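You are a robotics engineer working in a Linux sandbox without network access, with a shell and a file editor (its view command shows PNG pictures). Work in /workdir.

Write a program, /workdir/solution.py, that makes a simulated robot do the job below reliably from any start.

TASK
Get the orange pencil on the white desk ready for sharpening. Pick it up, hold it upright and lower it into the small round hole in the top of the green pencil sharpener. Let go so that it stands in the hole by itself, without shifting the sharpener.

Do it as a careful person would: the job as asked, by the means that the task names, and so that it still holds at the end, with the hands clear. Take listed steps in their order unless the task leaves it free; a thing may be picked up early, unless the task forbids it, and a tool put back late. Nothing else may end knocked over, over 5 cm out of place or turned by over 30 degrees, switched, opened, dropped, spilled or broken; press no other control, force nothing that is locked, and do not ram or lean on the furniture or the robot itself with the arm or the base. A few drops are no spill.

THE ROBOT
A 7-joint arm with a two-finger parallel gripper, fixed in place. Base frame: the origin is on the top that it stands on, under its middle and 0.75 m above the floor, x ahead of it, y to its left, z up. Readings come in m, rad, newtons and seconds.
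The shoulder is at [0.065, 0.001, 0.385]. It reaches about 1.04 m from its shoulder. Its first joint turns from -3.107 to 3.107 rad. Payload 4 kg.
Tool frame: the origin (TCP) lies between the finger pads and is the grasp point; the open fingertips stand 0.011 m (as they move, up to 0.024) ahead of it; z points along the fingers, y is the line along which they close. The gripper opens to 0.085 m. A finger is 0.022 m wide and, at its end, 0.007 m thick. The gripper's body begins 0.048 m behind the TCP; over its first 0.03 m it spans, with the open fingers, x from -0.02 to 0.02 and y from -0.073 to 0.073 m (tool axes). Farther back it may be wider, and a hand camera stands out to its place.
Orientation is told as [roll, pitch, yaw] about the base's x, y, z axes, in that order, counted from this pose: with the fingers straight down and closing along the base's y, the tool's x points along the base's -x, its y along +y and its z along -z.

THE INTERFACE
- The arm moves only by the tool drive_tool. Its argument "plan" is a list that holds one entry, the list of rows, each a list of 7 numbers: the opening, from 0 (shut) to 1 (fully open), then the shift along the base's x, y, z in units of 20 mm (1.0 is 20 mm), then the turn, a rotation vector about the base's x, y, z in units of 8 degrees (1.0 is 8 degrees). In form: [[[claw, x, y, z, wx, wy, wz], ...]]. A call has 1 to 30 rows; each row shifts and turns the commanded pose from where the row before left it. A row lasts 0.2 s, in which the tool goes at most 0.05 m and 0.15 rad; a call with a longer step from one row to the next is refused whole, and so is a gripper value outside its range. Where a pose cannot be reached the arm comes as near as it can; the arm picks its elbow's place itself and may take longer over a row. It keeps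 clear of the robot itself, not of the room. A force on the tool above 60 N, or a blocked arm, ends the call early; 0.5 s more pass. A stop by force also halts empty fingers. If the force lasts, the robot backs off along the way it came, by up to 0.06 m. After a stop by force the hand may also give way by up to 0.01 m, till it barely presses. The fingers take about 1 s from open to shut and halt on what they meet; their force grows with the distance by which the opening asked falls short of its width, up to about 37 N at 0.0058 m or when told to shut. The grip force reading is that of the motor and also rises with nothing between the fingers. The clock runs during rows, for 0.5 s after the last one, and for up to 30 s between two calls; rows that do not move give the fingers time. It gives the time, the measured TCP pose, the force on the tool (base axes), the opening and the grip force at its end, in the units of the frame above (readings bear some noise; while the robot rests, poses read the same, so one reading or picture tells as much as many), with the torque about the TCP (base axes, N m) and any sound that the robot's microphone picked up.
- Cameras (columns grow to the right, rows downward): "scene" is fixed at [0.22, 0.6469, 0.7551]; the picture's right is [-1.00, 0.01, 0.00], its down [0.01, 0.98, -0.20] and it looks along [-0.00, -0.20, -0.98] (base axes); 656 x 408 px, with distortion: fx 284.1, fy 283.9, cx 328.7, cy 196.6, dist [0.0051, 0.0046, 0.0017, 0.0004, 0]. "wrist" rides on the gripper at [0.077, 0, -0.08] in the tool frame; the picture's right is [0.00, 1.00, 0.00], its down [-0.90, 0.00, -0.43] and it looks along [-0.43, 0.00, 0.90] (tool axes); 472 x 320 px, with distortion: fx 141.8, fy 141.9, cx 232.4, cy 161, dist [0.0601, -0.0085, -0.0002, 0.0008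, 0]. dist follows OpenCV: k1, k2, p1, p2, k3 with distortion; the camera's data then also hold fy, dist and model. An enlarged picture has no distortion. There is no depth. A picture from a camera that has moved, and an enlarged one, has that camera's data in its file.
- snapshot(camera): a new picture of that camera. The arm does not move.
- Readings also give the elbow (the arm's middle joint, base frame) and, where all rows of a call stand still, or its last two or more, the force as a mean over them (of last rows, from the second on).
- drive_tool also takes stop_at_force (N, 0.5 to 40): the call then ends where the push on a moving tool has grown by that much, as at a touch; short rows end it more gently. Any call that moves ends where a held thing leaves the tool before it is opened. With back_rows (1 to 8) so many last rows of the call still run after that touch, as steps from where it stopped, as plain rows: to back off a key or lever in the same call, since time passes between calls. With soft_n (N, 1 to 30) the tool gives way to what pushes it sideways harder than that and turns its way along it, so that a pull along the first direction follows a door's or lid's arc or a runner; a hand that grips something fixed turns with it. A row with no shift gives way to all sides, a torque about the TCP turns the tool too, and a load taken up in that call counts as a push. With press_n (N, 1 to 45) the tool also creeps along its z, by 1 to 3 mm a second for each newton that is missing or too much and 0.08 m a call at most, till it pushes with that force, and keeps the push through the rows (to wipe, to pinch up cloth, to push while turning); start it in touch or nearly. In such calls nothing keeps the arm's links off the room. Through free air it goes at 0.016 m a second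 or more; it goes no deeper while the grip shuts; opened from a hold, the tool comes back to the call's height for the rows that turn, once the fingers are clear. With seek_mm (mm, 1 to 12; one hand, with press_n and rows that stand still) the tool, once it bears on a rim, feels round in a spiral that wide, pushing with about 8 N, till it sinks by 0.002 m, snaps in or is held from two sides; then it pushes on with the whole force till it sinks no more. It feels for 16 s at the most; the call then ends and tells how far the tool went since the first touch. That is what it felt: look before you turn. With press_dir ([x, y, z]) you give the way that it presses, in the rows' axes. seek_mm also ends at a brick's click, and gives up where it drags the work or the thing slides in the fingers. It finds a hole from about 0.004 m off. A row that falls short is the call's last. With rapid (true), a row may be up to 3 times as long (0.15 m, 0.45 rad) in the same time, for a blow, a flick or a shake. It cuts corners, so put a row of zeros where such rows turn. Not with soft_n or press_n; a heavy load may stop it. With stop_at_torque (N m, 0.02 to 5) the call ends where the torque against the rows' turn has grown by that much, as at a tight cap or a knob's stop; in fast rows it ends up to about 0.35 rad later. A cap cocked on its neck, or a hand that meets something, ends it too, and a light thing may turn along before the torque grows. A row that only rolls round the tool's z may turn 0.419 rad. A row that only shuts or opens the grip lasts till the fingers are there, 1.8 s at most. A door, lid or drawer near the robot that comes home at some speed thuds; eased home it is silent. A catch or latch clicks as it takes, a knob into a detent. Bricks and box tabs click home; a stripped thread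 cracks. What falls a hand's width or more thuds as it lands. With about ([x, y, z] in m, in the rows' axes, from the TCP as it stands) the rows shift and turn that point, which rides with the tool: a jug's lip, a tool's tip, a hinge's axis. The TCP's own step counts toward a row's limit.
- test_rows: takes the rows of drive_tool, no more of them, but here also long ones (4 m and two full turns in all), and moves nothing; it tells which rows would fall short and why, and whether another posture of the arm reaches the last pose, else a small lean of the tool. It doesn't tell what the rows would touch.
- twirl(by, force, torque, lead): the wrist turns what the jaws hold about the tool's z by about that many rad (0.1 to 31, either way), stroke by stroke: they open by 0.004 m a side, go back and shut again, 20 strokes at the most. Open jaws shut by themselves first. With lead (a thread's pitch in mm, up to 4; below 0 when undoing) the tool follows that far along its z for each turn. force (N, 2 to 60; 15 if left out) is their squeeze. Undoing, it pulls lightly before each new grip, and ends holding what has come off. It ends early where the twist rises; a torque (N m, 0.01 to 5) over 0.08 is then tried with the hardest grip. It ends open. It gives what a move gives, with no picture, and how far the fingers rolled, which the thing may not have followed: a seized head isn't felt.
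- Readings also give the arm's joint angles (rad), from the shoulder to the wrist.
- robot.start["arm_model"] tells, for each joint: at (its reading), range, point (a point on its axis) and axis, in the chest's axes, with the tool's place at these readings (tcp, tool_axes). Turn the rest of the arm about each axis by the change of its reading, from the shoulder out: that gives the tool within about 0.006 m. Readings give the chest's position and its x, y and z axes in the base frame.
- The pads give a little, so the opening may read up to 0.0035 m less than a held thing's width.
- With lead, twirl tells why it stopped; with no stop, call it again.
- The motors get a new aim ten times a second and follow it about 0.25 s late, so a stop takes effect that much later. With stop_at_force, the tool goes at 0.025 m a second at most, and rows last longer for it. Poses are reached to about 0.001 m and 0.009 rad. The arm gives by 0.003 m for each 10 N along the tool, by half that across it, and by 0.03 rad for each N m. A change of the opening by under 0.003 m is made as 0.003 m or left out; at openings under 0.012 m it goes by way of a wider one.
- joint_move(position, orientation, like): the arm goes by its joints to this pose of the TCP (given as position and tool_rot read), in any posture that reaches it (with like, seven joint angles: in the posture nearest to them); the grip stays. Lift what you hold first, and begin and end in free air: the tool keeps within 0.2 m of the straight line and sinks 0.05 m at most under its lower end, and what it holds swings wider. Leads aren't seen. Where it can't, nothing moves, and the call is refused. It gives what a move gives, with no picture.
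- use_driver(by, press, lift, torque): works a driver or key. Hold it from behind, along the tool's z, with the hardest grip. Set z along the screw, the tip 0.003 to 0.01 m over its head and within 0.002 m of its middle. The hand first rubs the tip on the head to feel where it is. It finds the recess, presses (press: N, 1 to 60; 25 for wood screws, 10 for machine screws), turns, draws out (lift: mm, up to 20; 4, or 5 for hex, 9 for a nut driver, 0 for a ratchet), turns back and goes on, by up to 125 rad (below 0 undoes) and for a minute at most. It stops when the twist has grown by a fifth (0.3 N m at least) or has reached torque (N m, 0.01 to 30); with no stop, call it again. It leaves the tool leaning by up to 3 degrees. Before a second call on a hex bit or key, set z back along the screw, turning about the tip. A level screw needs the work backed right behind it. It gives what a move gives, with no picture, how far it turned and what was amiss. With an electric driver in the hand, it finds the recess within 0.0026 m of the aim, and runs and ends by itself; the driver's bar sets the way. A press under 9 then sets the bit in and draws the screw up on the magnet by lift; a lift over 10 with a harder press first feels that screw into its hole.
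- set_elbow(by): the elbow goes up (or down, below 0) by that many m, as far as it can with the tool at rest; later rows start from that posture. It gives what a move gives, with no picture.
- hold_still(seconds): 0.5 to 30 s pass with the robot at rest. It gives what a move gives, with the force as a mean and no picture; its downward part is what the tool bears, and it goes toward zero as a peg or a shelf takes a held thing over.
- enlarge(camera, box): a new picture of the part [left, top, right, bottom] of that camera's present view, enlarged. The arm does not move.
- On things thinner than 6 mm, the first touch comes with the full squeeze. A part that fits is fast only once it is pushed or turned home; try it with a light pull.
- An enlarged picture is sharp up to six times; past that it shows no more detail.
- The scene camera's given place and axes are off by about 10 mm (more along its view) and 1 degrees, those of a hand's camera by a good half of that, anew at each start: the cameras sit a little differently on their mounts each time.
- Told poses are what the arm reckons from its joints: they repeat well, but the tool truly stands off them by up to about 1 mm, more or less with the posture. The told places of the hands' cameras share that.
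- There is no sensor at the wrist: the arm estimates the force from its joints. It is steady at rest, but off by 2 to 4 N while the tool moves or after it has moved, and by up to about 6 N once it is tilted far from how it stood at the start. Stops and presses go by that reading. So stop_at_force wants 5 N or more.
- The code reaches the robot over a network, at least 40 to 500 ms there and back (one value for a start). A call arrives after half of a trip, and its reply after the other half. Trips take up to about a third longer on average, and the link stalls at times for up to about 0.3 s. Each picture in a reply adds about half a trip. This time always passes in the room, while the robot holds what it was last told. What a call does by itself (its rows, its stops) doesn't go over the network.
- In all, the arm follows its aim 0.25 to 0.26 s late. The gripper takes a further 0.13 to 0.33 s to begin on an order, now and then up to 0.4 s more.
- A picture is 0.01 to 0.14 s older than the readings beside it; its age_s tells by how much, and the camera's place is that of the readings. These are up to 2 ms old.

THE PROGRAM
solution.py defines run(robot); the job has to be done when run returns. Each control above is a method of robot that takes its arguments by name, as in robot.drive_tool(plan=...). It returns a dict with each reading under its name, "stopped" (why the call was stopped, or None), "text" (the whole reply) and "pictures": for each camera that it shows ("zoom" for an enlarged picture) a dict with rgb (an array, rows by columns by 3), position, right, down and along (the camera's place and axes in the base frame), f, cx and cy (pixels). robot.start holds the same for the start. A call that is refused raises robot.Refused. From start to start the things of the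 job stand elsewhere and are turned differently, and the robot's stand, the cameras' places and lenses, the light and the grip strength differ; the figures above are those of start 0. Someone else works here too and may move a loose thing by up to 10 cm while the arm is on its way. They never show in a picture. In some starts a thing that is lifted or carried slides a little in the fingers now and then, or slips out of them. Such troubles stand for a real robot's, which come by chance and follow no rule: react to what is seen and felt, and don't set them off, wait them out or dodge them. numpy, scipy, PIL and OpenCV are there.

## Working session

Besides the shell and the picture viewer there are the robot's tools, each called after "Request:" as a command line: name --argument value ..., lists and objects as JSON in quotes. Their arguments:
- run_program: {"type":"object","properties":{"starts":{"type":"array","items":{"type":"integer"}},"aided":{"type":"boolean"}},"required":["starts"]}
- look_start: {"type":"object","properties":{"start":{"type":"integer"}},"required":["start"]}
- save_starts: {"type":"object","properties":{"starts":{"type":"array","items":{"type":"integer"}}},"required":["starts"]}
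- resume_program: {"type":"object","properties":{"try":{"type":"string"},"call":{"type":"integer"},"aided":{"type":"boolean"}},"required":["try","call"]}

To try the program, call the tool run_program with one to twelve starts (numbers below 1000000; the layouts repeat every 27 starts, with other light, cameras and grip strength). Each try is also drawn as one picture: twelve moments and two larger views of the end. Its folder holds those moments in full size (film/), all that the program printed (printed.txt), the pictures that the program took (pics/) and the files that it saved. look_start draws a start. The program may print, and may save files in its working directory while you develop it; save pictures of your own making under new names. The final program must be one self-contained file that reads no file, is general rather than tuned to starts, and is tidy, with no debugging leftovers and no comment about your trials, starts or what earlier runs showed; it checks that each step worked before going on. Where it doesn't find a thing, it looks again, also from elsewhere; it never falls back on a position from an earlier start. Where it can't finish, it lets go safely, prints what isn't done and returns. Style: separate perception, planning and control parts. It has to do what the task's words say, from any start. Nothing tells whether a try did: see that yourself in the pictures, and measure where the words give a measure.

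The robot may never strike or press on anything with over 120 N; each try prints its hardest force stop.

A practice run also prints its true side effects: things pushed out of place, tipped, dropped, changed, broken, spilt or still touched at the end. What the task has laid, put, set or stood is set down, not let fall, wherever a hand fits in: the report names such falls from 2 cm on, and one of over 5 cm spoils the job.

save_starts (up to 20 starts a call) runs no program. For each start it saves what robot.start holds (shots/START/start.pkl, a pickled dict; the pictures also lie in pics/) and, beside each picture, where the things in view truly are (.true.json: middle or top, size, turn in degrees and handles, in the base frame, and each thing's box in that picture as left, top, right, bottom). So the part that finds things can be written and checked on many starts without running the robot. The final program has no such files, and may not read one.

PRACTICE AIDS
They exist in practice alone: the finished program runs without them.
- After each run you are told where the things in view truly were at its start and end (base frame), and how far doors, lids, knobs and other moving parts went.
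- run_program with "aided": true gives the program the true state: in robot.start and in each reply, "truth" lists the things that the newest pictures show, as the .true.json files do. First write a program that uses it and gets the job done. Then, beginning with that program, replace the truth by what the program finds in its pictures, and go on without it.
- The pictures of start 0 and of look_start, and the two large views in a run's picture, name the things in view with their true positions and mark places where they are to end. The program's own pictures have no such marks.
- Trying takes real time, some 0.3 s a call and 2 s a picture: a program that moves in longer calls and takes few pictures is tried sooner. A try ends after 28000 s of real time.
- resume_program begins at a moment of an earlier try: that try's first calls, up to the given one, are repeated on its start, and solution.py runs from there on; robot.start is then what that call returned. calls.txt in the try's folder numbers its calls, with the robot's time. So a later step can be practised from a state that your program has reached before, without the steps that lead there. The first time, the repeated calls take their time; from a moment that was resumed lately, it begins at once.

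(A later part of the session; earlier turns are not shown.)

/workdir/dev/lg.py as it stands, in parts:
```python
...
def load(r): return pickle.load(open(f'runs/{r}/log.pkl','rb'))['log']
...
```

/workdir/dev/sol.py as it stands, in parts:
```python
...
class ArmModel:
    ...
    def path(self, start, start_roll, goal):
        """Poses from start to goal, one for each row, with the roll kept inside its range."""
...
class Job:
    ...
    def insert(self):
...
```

```bash
cd /workdir && ls && wc -l src/*.py && cat src/70_control.py
```

```text
build.sh
dev
pics
runs
shots
solution.py
src
src_v1
start0
  130 src/10_base.py
  100 src/20_view.py
   95 src/30_ring.py
  200 src/40_pencil.py
   53 src/50_stereo.py
  260 src/60_plan.py
  495 src/70_control.py
 1333 total
# ------------------------------------------------------------------------------------------------
# Control
# ------------------------------------------------------------------------------------------------

class Arm:
    """Moves the tool, and keeps track of where it was told to be and where it is."""

    def __init__(self, robot, model):
        self.robot, self.model = robot, model
        self.reading = robot.start
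        self.aim = self.pose
        self.opening = MAX_OPENING

    @property
    def pose(self):
        return Pose.of(self.reading)

    @property
    def roll(self):
        return self.reading["joint angles"][6]

    @property
    def holds_pencil(self):
        return self.opening == 0 and 0.002 < self.reading["grip_width"] < 0.011

    def _row(self, start, goal):
        return [float(value) for value in (self.opening / MAX_OPENING, *(goal.p - start.p) / 0.02,
                                           *np.degrees(turn_between(start.R, goal.R)) / 8)]

    @property
    def lag(self):
        """How far the tool, or a point 0.1 m from it, is from its aim."""
        pose = self.pose
        return max(np.linalg.norm(pose.p - self.aim.p), 0.1 * np.linalg.norm(turn_between(pose.R, self.aim.R)))

    def _drive(self, poses, **options):
        rows = [self._row(a, b) for a, b in zip([self.aim] + poses, poses)]
        self.reading = self.robot.drive_tool(plan=[rows], **options)
        self.aim = poses[-1]
        self._check_arrival()

    def _check_arrival(self):
        if self.reading["stopped"] or self.lag > 0.03:
            self.aim = self.pose
            raise Trouble(self.reading["stopped"] or "the arm fell short of its aim")

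    def follow(self, poses, **options):
        """Drive through these poses, one for each row; raises Trouble where the tool stops short."""
        poses = poses + poses[-1:]
        for first in range(0, len(poses), 30):
            self._drive(poses[first:first + 30], **options)
        if self.lag > 0.004:
            self._drive([self.aim] * 2)
        if self.lag > 0.004:
            self.aim = self.pose

    def straight(self, goal, step=0.02, **options):
        """A short straight move in rows of at most `step`."""
        shift, spin = goal.p - self.aim.p, turn_between(self.aim.R, goal.R)
        rows = int(np.ceil(max(np.linalg.norm(shift) / step, np.linalg.norm(spin) / 0.08, 1)))
        self.follow([Pose(self.aim.p + t * shift, turn(t * spin) @ self.aim.R)
                     for t in np.arange(1, rows + 1) / rows], **options)

    def trim(self, goal, **options):
        """Move by what the measured pose lacks, which takes out the arm's standing error."""
        self.straight(Pose(self.aim.p + goal.p - self.pose.p, goal.R @ self.pose.R.T @ self.aim.R), **options)

    def grip(self, opening):
        self.opening = opening
        self._drive([self.aim])

    def centre_elbow(self):
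        """Bring back an elbow that has drifted to one side, as it does while the wrist rolls."""
        if abs(self.reading["joint angles"][2]) > 0.25:
            posture = [*self.model.joints(self.aim)[:6], self.model.roll(self.aim, self.roll)]
            with suppress(self.robot.Refused):
                self.reading = self.robot.joint_move(position=self.aim.p.tolist(), orientation=self.aim.rpy.tolist(),
                                                     like=list(map(float, posture)))
                self._check_arrival()


class Camera:
    """Takes pictures, with what has been learnt about the camera's mount and colour cast."""

    def __init__(self, robot, name):
        self.robot, self.name = robot, name
        self.mount = np.zeros(6)
        self.whole = robot.start["pictures"][name]
        self.gains = white_gains(self.whole)

    def view(self, picture):
        return View(picture, self.mount, self.gains)

    @property
    def position(self):
        return self.view(self.whole).pose.p

    def snapshot(self):
        self.whole = self.robot.snapshot(camera=self.name)["pictures"][self.name]
        return self.view(self.whole)

    def zoom(self, points, margin):
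        """An enlarged view round these points, for a camera that has not moved since its last
        snapshot; None if they are out of view."""
        whole = self.view(self.whole)
        points = np.reshape(points, (-1, 3))
        pixels = whole.project(points)[whole.shows(points, 2)]
        if len(pixels) == 0:
            return None
        half = np.maximum(np.ptp(pixels, axis=0) / 2 + margin / whole.pixel_size(points.mean(axis=0)),
                          whole.size / 12)
        middle = (pixels.min(axis=0) + pixels.max(axis=0)) / 2
        box = np.clip([middle - half, middle + half], 0, whole.size).round().astype(int)
        return self.view(self.robot.enlarge(camera=self.name, box=box.ravel().tolist())["pictures"]["zoom"])

    def sight_ring(self, near):
        """(picture, pixel) of the hole's mouth, or None."""
        view = self.zoom(near, 0.045)
        pixel = None if view is None else measure_ring(view, near, 0.04)
        return None if pixel is None else (view.picture, pixel)

    def place(self, sighting):
        """Where a sighting puts the hole's mouth."""
        return self.view(sighting[0]).on_plane(sighting[1], SHARPENER_HEIGHT)

    def find_ring(self, near=None):
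        """A sighting in a new picture: near that place if it is there, or else anywhere."""
        whole = self.snapshot()
        sighting = None if near is None else self.sight_ring(near)
        for guess in [] if sighting else spot_rings(whole)[:2]:
            sighting = sighting or self.sight_ring(guess)
        return sighting

    def search_ring(self):
        sighting = self.find_ring()
        return None if sighting is None else self.place(sighting)

    def trace_point(self, guess, station):
        """A trace of the pencil's front in a new picture, or None."""
        self.snapshot()
        view = self.zoom(guess.at(np.linspace(-0.035, 0.05, 6)), 0.01)
        return None if view is None else trace_front(view, guess, station)

    def trace_pencil(self, guess, reach=0.02):
        view = self.zoom(guess.at(np.linspace(-0.015, PENCIL_LENGTH + 0.015, 9)), reach + 0.01)
        return None if view is None else trace_whole(view, guess, reach)

    def search_pencil(self, around):
        """A trace of the lying pencil, if it shows anywhere in the camera's view."""
        for guess in spot_pencils(self.snapshot(), around):
            trace = self.trace_pencil(guess)
            if trace:
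                return trace
        return None


class Job:
    """The steps of the job. Each raises Trouble where it did not work; `run` then backs off and
    goes on from the state that it finds."""
    ATTEMPTS = 10
    LOOK_HEIGHT = 0.10

    def __init__(self, robot):
        self.robot = robot
        self.model = ArmModel(robot.start)
        self.arm = Arm(robot, self.model)
        self.scene, self.wrist = Camera(robot, "scene"), Camera(robot, "wrist")
        self.mouth = None           # the middle of the hole, level with the sharpener's top
        self.calibrated = False
        self.around = None
        self.scene_ring = None      # the scene camera's last sighting of the mouth
        self.scene_marks = []       # other points that it saw and whose places are known
        self.failed = []            # places where a grasp did not work
        self.grasp = None
        self.held = None            # the pencil in the tool frame
        self.insertions = 0         # tried with the present hold
        self.may_stand = False      # the pencil left the fingers at the hole

    # -- moving --

    def travel(self, goal):
        arm = self.arm
        arm.centre_elbow()
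        if self.around is None:
            poses, _ = self.model.path(arm.aim, arm.roll, goal)
        else:
            around = self.around.with_standing_pencil() if self.may_stand else self.around
            poses = plan_route(self.model, around, hand_balls(arm.opening, self.held), arm.aim, arm.roll, goal)
        for stage in np.array_split(np.arange(len(poses)), np.ceil(len(poses) / 9)):
            arm.follow([poses[k] for k in stage])
            arm.centre_elbow()

    def search(self, look):
        """What `look` first finds from high viewpoints across the arm's front, or None."""
        outward = self.model.outward(self.arm.aim.p if self.mouth is None else self.mouth)
        for degrees in (0, -25, 25, -50, 50, -75):
            heading = turn(np.radians(degrees) * UP) @ outward
            point = level(self.model.shoulder) + 0.44 * heading + 0.40 * UP
            self.travel(self.model.pose(point, 0.3 * heading - UP, np.pi / 2))
            if (found := look()) is not None:
                return found
        return None

    # -- finding the sharpener --

    def find_sharpener(self):
        self.mouth = self.scene.search_ring()
        if self.mouth is None:
            self.mouth = self.search(self.wrist.search_ring)
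        if self.mouth is None:
            raise Trouble("the sharpener's hole was not found")

    def calibrate(self):
        """Look at the hole from several poses, which gives its place and the hand camera's mount."""
        outward = self.model.outward(self.mouth)
        sightings = []
        for distance, inward, roll, aside in ((0.32, 0.0, 1.6, 0.0), (0.17, 0.0, 2.4, 0.0), (0.18, 0.45, 1.3, 0.0),
                                              (0.17, 0.0, -0.7, 0.0), (0.21, 0.0, 0.1, 0.6), (0.21, 0.0, 0.1, -0.6),
                                              (0.26, 0.15, 0.5, 0.0)):
            self.travel(viewing_pose(self.model, self.mouth, distance, -UP - inward * outward, roll, aside))
            sightings.append(self.wrist.find_ring(self.mouth))
            if sightings[-1] is None:
                raise Trouble("the hand camera does not see the hole")
            self.mouth = self.wrist.place(sightings[-1])
        mount, mouth, miss = calibrate_hand_camera(sightings, self.mouth)
        if miss > 0.0015:
            raise Trouble("the views of the hole disagree")
        self.wrist.mount, self.mouth, self.calibrated = mount, mouth, True

    def sharpener_moved(self, mouth):
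        self.mouth, self.scene_ring = mouth, None
        if self.around is not None:
            self.around = self.around.with_sharpener_at(mouth)
        raise Trouble("the sharpener has been moved")

    def check_by_scene(self):
        """Check with the scene camera that the sharpener is still in place; tells whether it showed."""
        sighting = self.scene.find_ring(self.mouth)
        if sighting is None:
            return False
        shift = self.scene.place(sighting) - self.scene.place(self.scene_ring or sighting)
        if np.linalg.norm(shift) > 0.005:
            self.sharpener_moved(self.mouth + shift)
        self.scene_ring = sighting
        return True

    def check_by_wrist(self):
        """The same with the hand camera. Gives the place on its line of sight nearest to the
        supposed mouth, or None."""
        sighting = self.wrist.find_ring(self.mouth)
        if sighting is None:
            return None
        view = self.wrist.view(sighting[0])
        ray = view.rays(sighting[1])
        nearest = view.pose.p + ray * (ray @ (self.mouth - view.pose.p))
        if np.linalg.norm(nearest - self.mouth) > 0.005:
            self.sharpener_moved(self.wrist.place(sighting))
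        return nearest

    # -- finding the pencil --

    def survey(self):
        """Map the things on the desk from above the sharpener, and find the pencil."""
        outward = self.model.outward(self.mouth)
        point = level(self.model.shoulder) + 0.44 * outward + 0.37 * UP
        middle = self.model.pose(point, 0.5 * outward - UP, np.pi / 2)
        beyond = level(self.mouth) + 0.25 * outward + np.outer([-0.17, 0.17], np.cross(UP, outward))
        wide, close = [], []
        for x, y in ((0.06, 0), (0, 0.06), (-0.06, 0), (0, -0.06), (0, 0)):
            self.travel(middle.shifted(middle.R @ np.array([x, y, 0.0])))
            wide.insert(0, self.wrist.snapshot())
            close.insert(0, self.wrist.zoom([beyond - 0.13 * outward, beyond + 0.13 * outward], 0.02))
        self.check_by_wrist()
        self.check_by_scene()
        pencil = self.find_pencil()
        points = [raised_points(stereo_points(wide, 0.14), 0.012, pencil),
                  raised_points(stereo_points(close, 0.25), 0.004, pencil)]
        self.around = Surroundings(np.vstack(points), self.mouth)
        return pencil

    def find_pencil(self):
        """The lying pencil. Where both cameras see it, its ends also mark the scene camera."""
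        by_wrist, by_scene = self.wrist.search_pencil(self.mouth), self.scene.search_pencil(self.mouth)
        if by_wrist and by_scene and not self.scene_marks:
            pencil, ends = lay_like(by_wrist), np.array([0.0, PENCIL_LENGTH])
            if pencil.gap_to(lay_like(by_scene)) < 0.06:
                pixels = by_scene.view.project(by_scene.pencil.at(ends))
                self.scene_marks = [(by_scene.view.picture, pixel, point, 0.002)
                                    for pixel, point in zip(pixels, pencil.at(ends))]
        trace = by_wrist or by_scene or self.search(lambda: self.wrist.search_pencil(self.mouth))
        if trace is None:
            raise Trouble("the pencil was not found")
        self.may_stand = False
        return lay_like(trace)

    # -- picking up --

    def lies_between_fingers(self, pencil, grasp):
        """Whether the pencil is still where the grasp expects it."""
        if fit_to_insert(grasp.held(), grasp.station):
            trace = self.wrist.trace_point(pencil, grasp.station)
            return trace is not None and np.linalg.norm(lay_like(trace, pencil).tip - pencil.tip) < 0.006
        trace = trace_barrel(self.wrist.snapshot(), pencil, 0.008)
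        return trace is not None and np.linalg.norm(trace.pencil.at(grasp.station) - pencil.at(grasp.station)) < 0.004

    def approach(self, pencil):
        """Come down to just over the pencil, looking again on the way. Gives it and the grasp."""
        arm = self.arm
        for _ in range(5):
            grasp = plan_grasp(self.model, self.around, pencil, self.failed)
            self.travel(grasp.pose(pencil, grasp.opening).shifted(self.LOOK_HEIGHT * UP))
            arm.grip(max(grasp.opening, 0.04))
            self.wrist.snapshot()
            trace = (self.wrist.trace_pencil(pencil) or self.wrist.search_pencil(self.mouth)
                     or self.scene.search_pencil(self.mouth))
            if trace is None:
                raise Trouble("the pencil is no longer under the hand")
            expected, pencil = pencil, lay_like(trace, pencil)
            if pencil.gap_to(expected) > 0.008:
                continue
            self.check_by_scene()
            arm.grip(grasp.opening)
            low = grasp.pose(pencil, grasp.opening)
            self.failed.append(low.p)
            arm.straight(low.shifted(0.06 * UP))
            arm.straight(low.shifted(0.015 * UP), step=0.005, stop_at_force=8)
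            self.failed.pop()
            if self.lies_between_fingers(pencil, grasp):
                return pencil, grasp
            arm.straight(low.shifted(self.LOOK_HEIGHT * UP))
        raise Trouble("the pencil does not stay in place")

    def pick(self, pencil):
        arm = self.arm
        pencil, grasp = self.approach(pencil)
        low = grasp.pose(pencil, grasp.opening)
        self.failed.append(low.p)
        arm.trim(low.shifted(0.004 * UP), step=0.003, stop_at_force=7)
        arm.trim(low, step=0.002)
        if arm.pose.p[2] > low.p[2] + 0.003:
            raise Trouble("the hand came to rest on something")
        # A finger that has to draw the pencil along does so in small steps, so as not to ride over
        # it. The fingertips sink as they close, and the hand rises in step.
        for opening in np.arange(grasp.opening - 0.004, 0.0115, -0.004) if grasp.offset else ():
            goal = grasp.pose(pencil, opening)
            if goal.p[2] > arm.pose.p[2] + 0.0005:
                arm.trim(goal)
            arm.grip(opening)
        arm.grip(0)
        if not arm.holds_pencil:
            raise Trouble("the fingers closed on nothing")
        self.failed.pop()
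        tip, back = pencil.in_tool(arm.pose)
        self.grasp, self.held, self.insertions = grasp, Pencil(tip * [1, 0, 1], unit(back * [1, 0, 1])), 0
        if trace := self.wrist.trace_point(self.held.in_base(arm.pose), grasp.station):
            self.held = lay_like(trace, pencil).in_tool(arm.pose)
        arm.straight(arm.aim.shifted(0.03 * UP), step=0.008)
        self.check_hold()

    def check_hold(self):
        if not self.arm.holds_pencil:
            raise Trouble("the pencil slipped out of the fingers")

    def lay_down(self):
        """Lay the held pencil on a clear part of the desk."""
        pose = plan_lay_down(self.model, self.around, self.grasp, self.held)
        self.travel(pose.shifted(0.05 * UP))
        with suppress(Trouble):     # a touch ends the way down
            self.arm.straight(pose.shifted(0.002 * UP), step=0.003, stop_at_force=8)
        self.held = None
        self.back_off()

    # -- inserting --

    @property
    def station(self):
        """How far from its point the pencil is held."""
        return (self.grasp.held().at(self.grasp.station) - self.held.tip) @ self.held.back

    def confirm_mouth(self):
        """Check the hole's place, and bring it and the scene camera into line with the hand
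        camera's view."""
        nearest = self.check_by_wrist()
        if not self.check_by_scene() and nearest is None:
            raise Trouble("the hole is not under the pencil")
        if nearest is not None:
            self.mouth = nearest
        if self.scene_ring is not None:
            self.scene.mount = calibrate_scene_camera(self.scene_marks + [(*self.scene_ring, self.mouth, 0.0002)])

    def measure_hold(self):
        """Measure how the pencil now sits in the fingers, with both cameras where they see it."""
        self.check_hold()
        pose = self.arm.pose
        guess = self.held.in_base(pose)
        trace = self.wrist.trace_point(guess, self.station)
        if trace is None:           # it may have slid as far as its rubber
            self.held = Pencil(self.held.at(self.station - PENCIL_LENGTH), self.held.back)
            raise Trouble("the pencil's point does not show")
        traces = [trace]
        if self.scene.mount.any() and (view := self.scene.zoom(guess.at(np.linspace(0, PAINT_TO, 4)), 0.02)):
            traces += filter(None, [trace_barrel(view, guess, 0.015)])
        self.held = fit_pencil(traces, guess, (self.station, 0.002, 0.03)).in_tool(pose)
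        if not fit_to_insert(self.held, self.station):
            raise Trouble("the pencil has slid in the fingers")

    def line_up(self, side):
        """Bring the pencil upright, with its point just over the middle of the hole."""
        arm = self.arm
        self.travel(upright_pose(self.held, side, self.mouth + 0.03 * UP))
        self.confirm_mouth()
        for _ in range(6):
            self.measure_hold()
            goal = upright_pose(self.held, side, self.mouth + 0.012 * UP)
            miss = self.held.in_base(arm.pose).tip - self.held.in_base(goal).tip
            if (np.linalg.norm(level(miss)) < 0.001 and abs(miss[2]) < 0.003
                    and np.linalg.norm(turn_between(arm.pose.R, goal.R)) < 0.02):
                return
            arm.trim(goal, step=0.006, stop_at_force=8)
        raise Trouble("the pencil's point does not settle over the hole")

    def insert(self):
        self.insertions += 1
        if self.insertions > 1:
            self.measure_hold()
        side = plan_side(self.model, self.around, self.held, self.mouth, self.scene.position)
        self.line_up(side)
        for depth in (0.004, 0.018, HOLE_DEPTH - 0.003):
            self.arm.trim(upright_pose(self.held, side, self.mouth - depth * UP), step=0.002, stop_at_force=6)
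            self.check_hold()
        self.held, self.may_stand = None, True
        self.back_off()

    def stands_in_hole(self):
        """Look from above and to one side whether the pencil stands in the hole."""
        side = unit(level(self.arm.aim.p - self.mouth))
        roll = self.model.roll(self.arm.aim)
        self.travel(viewing_pose(self.model, self.mouth + 0.05 * UP, 0.28, -side - 0.9 * UP, roll))
        for camera in (self.wrist, self.scene):
            camera.snapshot()
            view = camera.zoom([self.mouth, self.mouth + 0.11 * UP], 0.035)
            if view is not None and trace_standing(view, self.mouth):
                return True
        return False

    # -- the whole job --

    def back_off(self):
        """Get the hand clear, opening it unless it carries the pencil."""
        arm = self.arm
        at_hole = self.grasp is not None and np.linalg.norm(level(arm.aim.p - self.mouth)) < 0.06
        if self.held is not None and not arm.holds_pencil:
            self.held, self.may_stand = None, at_hole
        if self.held is None and arm.opening < 0.02:
            arm.grip(0.02)
            if at_hole and self.may_stand:
                arm.grip(0.06)
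                arm.straight(arm.aim.shifted(0.05 * unit(level(-arm.aim.R[:, 2])) + 0.01 * UP), step=0.01)
        height = SHARPENER_HEIGHT + PENCIL_LENGTH + 0.02 if at_hole else self.LOOK_HEIGHT + 0.03
        arm.straight(arm.aim.shifted(max(height - arm.aim.p[2], 0) * UP), step=0.015)

    def attempt(self):
        """Go on from the present state; tells whether the job is done."""
        if not self.calibrated:
            self.find_sharpener()
            self.calibrate()
        if self.held is None:
            if self.may_stand and self.stands_in_hole():
                return True
            self.pick(self.survey())
        if self.insertions >= 2 or not fit_to_insert(self.held, self.station):
            self.lay_down()
            return False
        self.insert()
        return self.stands_in_hole()

    def run(self):
        faults = (Trouble, self.robot.Refused)
        for _ in range(self.ATTEMPTS):
            try:
                if self.attempt():
                    print("The pencil stands in the sharpener.")
                    return
            except faults as fault:
                print(f"A step failed: {fault}.")
                with suppress(*faults):
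                    self.back_off()
        if self.held is not None:
            with suppress(*faults):
                self.lay_down()
        print("Not done: the pencil is not standing in the sharpener.")


def run(robot):
    Job(robot).run()
```

```bash
cd /workdir && cat src/10_base.py src/20_view.py src/30_ring.py && cat dev/lg.py dev/hooks.py build.sh
```

```text
"""Stand the orange pencil, point down, in the hole of the green sharpener.

Perception finds the sharpener's ring, the pencil and the things around them, and corrects the
cameras' mounts. Planning chooses a grasp, a side to insert from and the routes between them.
Control carries the steps out and checks each one before the next.
"""
from contextlib import suppress
from functools import cached_property
from itertools import product
from typing import NamedTuple

import cv2
import numpy as np
from scipy import ndimage
from scipy.optimize import least_squares
from scipy.spatial import KDTree
from scipy.spatial.transform import Rotation

# Sizes of the things, in m. The desk top is the plane z = 0.
PENCIL_LENGTH = 0.172
PENCIL_RADIUS = 0.0037
LEAD_LENGTH = 0.003                      # ahead of the wooden point, from which lengths are measured
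PAINT_FROM, PAINT_TO = 0.014, 0.149      # the painted barrel
RUBBER_FROM = 0.162
SHARPENER_HEIGHT = 0.125
SHARPENER_TOP = 0.085                    # side of its top face
RING_RADII = (0.0115, 0.0105)            # the metal ring round the hole, at its foot and its top
RING_HEIGHT = 0.003
HOLE_DEPTH = 0.040

# The hand, in the tool frame.
MAX_OPENING = 0.085
HAND_CAMERA = np.array([0.077, 0.0, -0.08])

UP = np.array([0.0, 0.0, 1.0])
FINGERS_DOWN = np.diag([-1.0, 1.0, -1.0])      # the orientation from which roll, pitch and yaw count


class Trouble(Exception):
    """A step did not work."""


# ------------------------------------------------------------------------------------------------
# Geometry
# ------------------------------------------------------------------------------------------------

def unit(v):
    return v / np.linalg.norm(v, axis=-1, keepdims=True)


def level(v):
    """The horizontal part of a vector."""
    return v * np.array([1.0, 1.0, 0.0])


def turn(rotvec):
    return Rotation.from_rotvec(rotvec).as_matrix()


def turn_between(a, b):
    """The rotation vector, in base axes, that takes orientation a to orientation b."""
    return Rotation.from_matrix(b @ a.T).as_rotvec()


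def angle(a, b):
    return np.arctan2(np.linalg.norm(np.cross(a, b)), a @ b)


def swing(a, b):
    """The shortest rotation vector that takes direction a to direction b."""
    axis = np.cross(a, b)
    return axis / max(np.linalg.norm(axis), 1e-12) * angle(a, b)


def axes(z, x):
    """The orientation with this z axis whose x axis lies nearest to x."""
    z = unit(z)
    x = unit(x - z * (x @ z))
    return np.column_stack([x, np.cross(z, x), z])


class Pose(NamedTuple):
    p: np.ndarray
    R: np.ndarray

    @classmethod
    def of(cls, reading):
        rotation = Rotation.from_euler("xyz", reading["tool_rot"]).as_matrix()
        return cls(np.array(reading["position"], float), rotation @ FINGERS_DOWN)

    @property
    def rpy(self):
        return Rotation.from_matrix(self.R @ FINGERS_DOWN.T).as_euler("xyz")

    def to_base(self, points):
        return points @ self.R.T + self.p

    def to_tool(self, points):
        return (points - self.p) @ self.R

    def shifted(self, by):
        return Pose(self.p + by, self.R)


class Pencil(NamedTuple):
    """A pencil's point, and the direction from there to its rubber end."""
    tip: np.ndarray
    back: np.ndarray

    def at(self, distance):
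        return self.tip + np.multiply.outer(distance, self.back)

    @property
    def middle(self):
        return self.at(PENCIL_LENGTH / 2)

    def in_base(self, pose):
        return Pencil(pose.to_base(self.tip), pose.R @ self.back)

    def in_tool(self, pose):
        return Pencil(pose.to_tool(self.tip), self.back @ pose.R)

    def gap_to(self, other):
        ends = np.array([0.0, PENCIL_LENGTH])
        return np.linalg.norm(self.at(ends) - other.at(ends), axis=1).max()


ON_DESK = Pencil(PENCIL_RADIUS * UP, np.array([1.0, 0.0, 0.0]))


# ------------------------------------------------------------------------------------------------
# Perception: cameras and colours
# ------------------------------------------------------------------------------------------------

class View:
    """A picture and its camera. `mount` corrects the camera's told place (first three numbers)
    and axes (last three, a rotation vector), both in the camera's own frame; `gains` take the
    colour cast out."""

    def __init__(self, picture, mount=np.zeros(6), gains=np.ones(3)):
        self.picture, self.mount, self.gains = picture, mount, gains
        self.size = np.array(picture["rgb"].shape[1::-1])
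        told = np.column_stack([picture["right"], picture["down"], picture["along"]])
        self.pose = Pose(np.asarray(picture["position"]) + told @ mount[:3], told @ turn(mount[3:]))
        self.focal = np.array([picture["f"], picture.get("fy", picture["f"])])
        self.centre = np.array([picture["cx"], picture["cy"]])
        self.dist = np.asarray(picture.get("dist", np.zeros(5)), float)

    @cached_property
    def rgb(self):
        return (self.picture["rgb"] * self.gains).astype(np.float32)

    def _distort(self, xy):
        k1, k2, p1, p2, k3 = self.dist
        x, y = xy[..., 0], xy[..., 1]
        r2 = np.minimum(x * x + y * y, 5.0)
        gain = 1 + r2 * (k1 + r2 * (k2 + r2 * k3))
        return np.stack([x * gain + 2 * p1 * x * y + p2 * (r2 + 2 * x * x),
                         y * gain + 2 * p2 * x * y + p1 * (r2 + 2 * y * y)], axis=-1)

    def undistorted(self):
        pixels = np.stack(np.meshgrid(*map(np.arange, self.size)), axis=-1)
        source = self._distort((pixels - self.centre) / self.focal) * self.focal + self.centre
        rgb = cv2.remap(self.picture["rgb"], source.astype(np.float32), None, cv2.INTER_LINEAR,
                        borderMode=cv2.BORDER_REPLICATE)
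        return View({**self.picture, "rgb": rgb, "dist": np.zeros(5)}, self.mount, self.gains)

    def project(self, points):
        q = self.pose.to_tool(points)
        xy = np.clip(q[..., :2] / np.maximum(q[..., 2:], 1e-6), -20, 20)
        return self._distort(xy) * self.focal + self.centre

    def rays(self, pixels):
        seen = (np.asarray(pixels, float) - self.centre) / self.focal
        xy = seen
        for _ in range(8 if self.dist.any() else 0):
            xy = xy + seen - self._distort(xy)
        return unit(np.concatenate([xy, np.ones_like(xy[..., :1])], axis=-1) @ self.pose.R.T)

    def on_plane(self, pixels, height):
        rays = self.rays(pixels)
        return self.pose.p + rays * (height - self.pose.p[2]) / np.minimum(rays[..., 2:], -1e-3)

    def shows(self, points, border=0):
        pixels = self.project(points)
        return np.all((pixels >= border) & (pixels <= self.size - 1 - border), axis=-1)

    def pixel_size(self, point):
        """How many metres one pixel spans at that point."""
        return self.pose.to_tool(point)[2] / self.focal[0]

    def colours(self, points):
        """The colours at a two-dimensional array of base-frame points."""
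        return cv2.remap(self.rgb, self.project(points).astype(np.float32), None,
                         cv2.INTER_LINEAR, borderMode=cv2.BORDER_REPLICATE)


def white_gains(picture):
    """Channel gains that make the pale parts of a picture neutral."""
    pixels = picture["rgb"].reshape(-1, 3).astype(float)
    pixels = pixels[pixels.max(axis=1) < 250]
    darkest = pixels.min(axis=1)
    white = np.median(pixels[darkest >= np.percentile(darkest, 80)], axis=0)
    return white.mean() / white


def greenness(rgb):
    return (rgb[..., 1] - rgb[..., 0]) / (rgb[..., 1] + rgb[..., 0] + 12)


def orangeness(rgb):
    return (rgb[..., 0] - rgb[..., 2]) / (rgb[..., 0] + rgb[..., 2] + 40)


def level_grid(centre, half, step):
    """A horizontal square of points round `centre`; rows follow y and columns x."""
    line = np.arange(-half, half + step / 2, step)
    x, y = np.meshgrid(line, line)
    return centre + np.stack([x, y, np.zeros_like(x)], axis=-1)


def crossing(profile, threshold):
    """The fractional index where a profile first sinks below the threshold, or NaN."""
    below = np.flatnonzero(profile < threshold)
    if len(below) == 0 or below[0] == 0:
        return np.nan
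    k = below[0]
    return k - (threshold - profile[k]) / (profile[k - 1] - profile[k])


# ------------------------------------------------------------------------------------------------
# Perception: the sharpener
# ------------------------------------------------------------------------------------------------

def spot_rings(view):
    """Rough places of grey rings on green tops at the sharpener's height, likeliest first."""
    rgb = cv2.GaussianBlur(view.rgb, (0, 0), 1.0)
    green = (greenness(rgb) > 0.05) & (rgb[..., 2] < 1.2 * rgb[..., 1]) & (rgb[..., 1] > 35)
    count, _, stats, middles = cv2.connectedComponentsWithStats(green.astype(np.uint8))
    found = []
    for k in range(1, count):
        place = view.on_plane(middles[k], SHARPENER_HEIGHT)
        area = stats[k, cv2.CC_STAT_AREA] * view.pixel_size(place) ** 2
        steep = view.rays(middles[k])[2] < -0.55
        if steep and area > 0.15 * SHARPENER_TOP ** 2 and np.linalg.norm(place) < 0.9:
            found.append(match_ring(view, place, 0.09))
    return [place for score, place in sorted(found, key=lambda item: -item[0]) if score > 0.25]


def match_ring(view, near, reach):
    """The most ring-like place within reach of `near`, after its score (1 is perfect)."""
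    step, half = 0.001, 24
    grid = level_grid(level(near) + (SHARPENER_HEIGHT + RING_HEIGHT / 2) * UP, reach + half * step, step)
    green = greenness(view.colours(grid)) * view.shows(grid)
    radius = np.hypot(*np.mgrid[-half:half + 1, -half:half + 1]) * step

    def mean_between(image, inner, outer):
        band = ((radius >= inner) & (radius <= outer)).astype(np.float32)
        return cv2.filter2D(image, -1, band / band.sum())[half:-half, half:-half]

    typical = np.median(green[green > 0.05]) if np.any(green > 0.05) else 1.0
    green = np.clip(green / typical, 0, 1).astype(np.float32)
    around = mean_between(green, 0.016, 0.024)
    score = around - mean_between(green, 0.008, 0.0105) - 2 * np.maximum(0.85 - around, 0)
    row, col = np.unravel_index(np.argmax(score), score.shape)
    return score[row, col], level(grid[row + half, col + half]) + SHARPENER_HEIGHT * UP


def measure_ring(view, near, reach=0.03):
    """The pixel of the hole's mouth, from the outline of its ring; None if no ring is there."""
    score, mouth = match_ring(view, near, reach)
    if score < 0.25:
        return None
    bearings = np.linspace(0, 2 * np.pi, 72, endpoint=False)
    outward = np.column_stack([np.cos(bearings), np.sin(bearings), np.zeros(72)])
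    for span in (0.004, 0.0025):
        top_shift = view.on_plane(view.project(mouth + RING_HEIGHT * UP), SHARPENER_HEIGHT) - mouth
        by_top = outward @ top_shift + RING_RADII[1] > RING_RADII[0]
        outline = mouth + np.where(by_top[:, None], top_shift + RING_RADII[1] * outward,
                                   RING_RADII[0] * outward)
        offsets = np.linspace(span, -span, 51)
        green = greenness(view.colours(outline[:, None] + offsets[:, None] * outward[:, None]))
        green = ndimage.gaussian_filter(green, (0.6, 1.2), mode=("wrap", "nearest"))
        threshold = 0.6 * np.median(green[:, :8]) + 0.4 * np.median(green.min(axis=1))
        edges = np.interp([crossing(line, threshold) for line in green], np.arange(51), offsets)
        seen = np.isfinite(edges) & view.shows(outline, 3)
        if seen.sum() < 36:
            return None
        design = np.column_stack([outward[seen, :2], np.ones(seen.sum())])
        fit = least_squares(lambda x: design @ x - 1000 * edges[seen], np.zeros(3),
                            loss="cauchy", f_scale=0.3)
        mouth = mouth + level(fit.x) / 1000
    if abs(fit.x[2]) > 2.0 or np.sum(np.abs(fit.fun) < 0.7) < 32:
        return None
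    return view.project(mouth)


def calibrate_hand_camera(sightings, mouth):
    """The hand camera's mount and the hole's mouth that best explain (picture, pixel) sightings
    of the mouth from several poses, and the largest miss that remains, in m."""
    def misses(x):
        views = [View(picture, x[:6]) for picture, _ in sightings]
        return np.array([np.cross(view.rays(pixel), x[6:] - view.pose.p)
                         for view, (_, pixel) in zip(views, sightings)])

    def residuals(x):
        return np.r_[misses(x).ravel() / 0.0004, x[:3] / 0.005, x[3:6] / 0.009,
                     (x[8] - SHARPENER_HEIGHT) / 0.0006]

    x = least_squares(residuals, np.r_[np.zeros(6), mouth], x_scale=0.005).x
    return x[:6], x[6:], np.linalg.norm(misses(x), axis=1).max()


def calibrate_scene_camera(marks):
    """The scene camera's mount from (picture, pixel, true point, doubt in m) marks."""
    def residuals(x):
        parts = [x[:3] / [0.008, 0.008, 0.016], x[3:] / 0.015]
        for picture, pixel, point, doubt in marks:
            view = View(picture, x)
            parts.append(np.cross(view.rays(pixel), point - view.pose.p) / doubt)
        return np.concatenate(parts)

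    return least_squares(residuals, np.zeros(6), x_scale=0.01).x


import pickle,sys
sys.path.insert(0,'dev')
from sol import *
from sheet import sheet
np.set_printoptions(precision=2,suppress=True,linewidth=170)
def load(r): return pickle.load(open(f'runs/{r}/log.pkl','rb'))['log']
def V(e): return View(e['pic'],e['mount'],e['gains'])
def sel(L,ctx,cam='wrist',kind='enlarge'): return [e for e in L if e['ctx'].endswith(ctx) and e['cam']==cam and e['kind']==kind]
def truth(e,name): return next((t for t in e['truth'] or [] if t['name']==name),None)


# ---------------- development logging (not part of the final program) ----------------
import pickle as _pk, functools as _ft
np.set_printoptions(precision=1, suppress=True, linewidth=170)
_LOG = []; _S = {'truth': {}, 'job': None, 'ctx': []}
def _true_pencil():
    return _S['truth'].get('pencil')
class _Spy:
    def __init__(s, r): s._r = r; s.start = r.start; s.Refused = r.Refused; s.n = 0
    def __getattr__(s, name):
        def call(**k):
            r = getattr(s._r, name)(**k); s.n += 1
            for t in r.get('truth') or []: _S['truth'][t['name']] = t
            j = _S['job']
            if r.get('pictures'):
                for p in r['pictures'].values(): pass
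                _LOG.append(dict(n=s.n, ctx='/'.join(_S['ctx']), cam=k.get('camera'), kind=name, pic=p, pose=tuple(j.arm.pose), mount=(j.wrist if k.get('camera') == 'wrist' else j.scene).mount.copy(),
                                 gains=(j.wrist if k.get('camera') == 'wrist' else j.scene).gains, mouth=j.mouth, held=None if j.held is None else tuple(j.held), truth=r.get('truth')))
            if name in ('drive_tool', 'joint_move'):
                print('  #%d %s rows %d t %.1f p %s F %s w %.4f/%.0f q %s model %s %s %s' % (s.n, _S['ctx'][-1:], len(k['plan'][0]) if 'plan' in k else -1, r['time'], 1000 * np.array(r['position']), r['force'], r['grip_width'], r['finger_force'],
                      [round(x, 2) for x in r['joint angles']], [round(float(x), 2) for x in j.model.joints(Pose.of(r))[[3,5,6]]], r['stopped'] or '', [l for l in r['text'].split('\n') if 'sound' in l or 'short' in l or 'heard' in l] or ''))
            return r
        return call
def _wrap(cls, name, say=None):
    f = getattr(cls, name) if isinstance(cls, type) else cls[name]
    @_ft.wraps(f)
    def g(*a, **k):
        _S['ctx'].append(name)
        try: r = f(*a, **k)
        except Trouble as e:
            if not getattr(e, 'said', 0): print('* TROUBLE in', _S['ctx'], e); e.said = 1; _S.setdefault('troubles', []).append(str(e)[:45])
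            raise
        finally: _S['ctx'].pop()
        if say: print('*', name, say(r, *a))
        return r
    setattr(cls, name, g) if isinstance(cls, type) else cls.__setitem__(name, g)
def _pen(p): return 'tip %s mid %s back %s' % (1000 * p.tip, 1000 * p.middle, 1000 * p.back)
def _tp():
    t = _true_pencil(); return '' if not t else 'TRUE %s yaw %s tilt %s z %s' % (t['centre'], t['yaw'], t['tilt'], t['foot_top_z'])
def _held(r, j, *a): return 'held %s | base %s | tip-mouth %s %s' % (_pen(j.held), _pen(j.held.in_base(j.arm.pose)), 1000 * (j.held.in_base(j.arm.pose).tip - j.mouth), _tp())
_says = dict(calibrate=lambda r, j: 'mount %s mouth %s' % (1000 * j.wrist.mount, 1000 * j.mouth), find_pencil=lambda r, j: _pen(r) + _tp(), approach=lambda r, j, p: _pen(r[0]) + _tp(),
             pick=_held, measure_hold=_held, confirm_mouth=lambda r, j: 'mouth %s scene %s %s TRUE %s' % (1000 * j.mouth, j.scene_ring is not None, 1000 * j.scene.mount, _S['truth'].get('sharpener hole', {}).get('top')),
             check_by_scene=lambda r, j: r, check_by_wrist=lambda r, j: None if r is None else 1000 * (r - j.mouth), lies_between_fingers=lambda r, *a: r, lay_down=lambda *a: '', stands_in_hole=lambda r, j: str(r) + _tp())
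_wrap(Camera, 'trace_point'); _wrap(Camera, 'trace_pencil'); _wrap(Camera, 'search_pencil'); _wrap(Camera, 'find_ring')
for _n, _f in list(vars(Job).items()):
    if callable(_f) and not _n.startswith('_') and _n not in ('travel', 'lookouts', 'run', 'check_hold', 'attempt', 'search'): _wrap(Job, _n, _says.get(_n))
_wrap(globals(), 'plan_grasp', lambda g, m, ar, p, f: 'st %.3f lean %.0f w %.3f off %.3f gap %.4f' % (g.station, np.degrees(g.lean), g.opening, g.offset, ar.clearance(g.pose(p, g.opening), hand_balls(g.opening))))
_wrap(globals(), 'plan_side', lambda s, m, ar, h, mo, sc: 'az-45 %.0f scene az-45 %.0f' % (np.degrees(np.arctan2(s[1], s[0])) - 45, np.degrees(np.arctan2(*(sc - mo)[1::-1])) - 45))
_wrap(globals(), 'calibrate_hand_camera', lambda r, *a: 'miss %.2f' % (1000 * r[2]))
_wrap(globals(), 'fit_pencil', lambda r, tr, *a: 'traces %s' % [round(1000 * float(np.linalg.norm(t.seen[1] - t.seen[0]))) for t in tr])
_rp = raised_points
def raised_points(*a):
    r = _rp(*a); _S.setdefault('points', []).append(r); return r
_init = Job.__init__
def _i(s, robot): _S['job'] = s; _init(s, robot)
Job.__init__ = _i
_run = run
def run(robot):
    try: _run(_Spy(robot))
    finally:
        _pk.dump(dict(log=_LOG, points=_S.get('points'), start={k: v for k, v in robot.start.items() if k != 'pictures'}), open('log.pkl', 'wb'))
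        for _ in range(2500): print()
        print('SUMMARY', _S.get('troubles'))
#!/bin/bash
cd /workdir; cat src/*.py > dev/sol.py
if [ "$1" = dev ]; then cat dev/sol.py dev/hooks.py > solution.py; elif [ "$1" = final ]; then cp dev/sol.py solution.py; fi
```

```bash
cd /workdir && cat dev/say.sh && dev/say.sh 012_start31 | cut -c1-220 | head -70; python3 - <<'E'
import sys; sys.path.insert(0,'dev')
from lg import *
L=load('012_start31')
for i,e in enumerate(L):
    if e['cam']=='scene': print(i,e['n'],e['ctx'],e['kind'],1000*e['mouth'], e['pic']['rgb'].shape)
E
```

```text
#!/bin/bash
for r in "$@"; do echo "== $r"; grep -v '^  #\|^\.\.\.\|check_by\|fit_pencil\|^$\|lies_between_fingers True\|calibrate_hand\|A step failed\|confirm_mouth' runs/$r/printed.txt | sed -e 's/ mid \[[^]]*\]//g' -e 's/| base[^|]*|/|/' | cut -c1-220; done
== 012_start31
* calibrate mount [ 4.5  3.5 -5.2  7.7 -7.6  7. ] mouth [264.9 335.  125.3]
* find_pencil tip [333.5 687.5   3.7] back [ 748.2 -663.5   -0. ]TRUE [0.399, 0.63, 0.004] yaw 138.0 tilt 0 z [0.0, 0.008]
* plan_grasp st 0.060 lean 0 w 0.040 off -0.012 gap 0.0070
* approach tip [333.3 687.3   3.7] back [ 750.3 -661.1   -0. ]TRUE [0.399, 0.63, 0.004] yaw 138.0 tilt 0 z [0.0, 0.008]
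* pick held tip [58.2 -0.5 20.8] back [-1000.      7.9    -0. ] | tip-mouth [ 61.4 341.5 -91.4] TRUE [0.391, 0.62, 0.034] yaw 139.0 tilt 39 z [0.028, 0.039]
* lay_down 
* find_pencil tip [435.6 453.9   3.7] back [-982.3  187.4   -0. ]TRUE [0.35, 0.471, 0.004] yaw -11.0 tilt 36 z [-0.002, 0.009]
* plan_grasp st 0.110 lean 15 w 0.028 off 0.000 gap 0.0202
* find_pencil tip [435.7 453.9   3.7] back [-982.3  187.4    0. ]TRUE [0.35, 0.471, 0.004] yaw -11.0 tilt 36 z [-0.002, 0.009]
* plan_grasp st 0.110 lean 15 w 0.028 off 0.000 gap 0.0228
* find_pencil tip [435.8 453.8   3.7] back [-982.3  187.4   -0. ]TRUE [0.35, 0.471, 0.004] yaw -11.0 tilt 36 z [-0.002, 0.009]
* plan_grasp st 0.100 lean 15 w 0.028 off 0.000 gap 0.0193
* find_pencil tip [435.7 453.9   3.7] back [-982.3  187.4    0. ]TRUE [0.35, 0.471, 0.004] yaw -11.0 tilt 36 z [-0.002, 0.009]
* plan_grasp st 0.110 lean 15 w 0.028 off 0.000 gap 0.0202
* find_pencil tip [436.6 453.8   3.7] back [-982.4  186.5   -0. ]TRUE [0.35, 0.471, 0.004] yaw -11.0 tilt 36 z [-0.002, 0.009]
* plan_grasp st 0.110 lean 15 w 0.028 off 0.000 gap 0.0202
Not done: the pencil is not standing in the sharpener.
SUMMARY ['the sharpener has been moved', 'the sharpener has been moved', 'the sharpener has been moved', 'the sharpener has been moved', 'the sharpener has been moved', 'the sharpener has been moved', 'the sharpener has Traceback (most recent call last):
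  File "<stdin>", line 5, in <module>
TypeError: unsupported operand type(s) for *: 'int' and 'NoneType'
```

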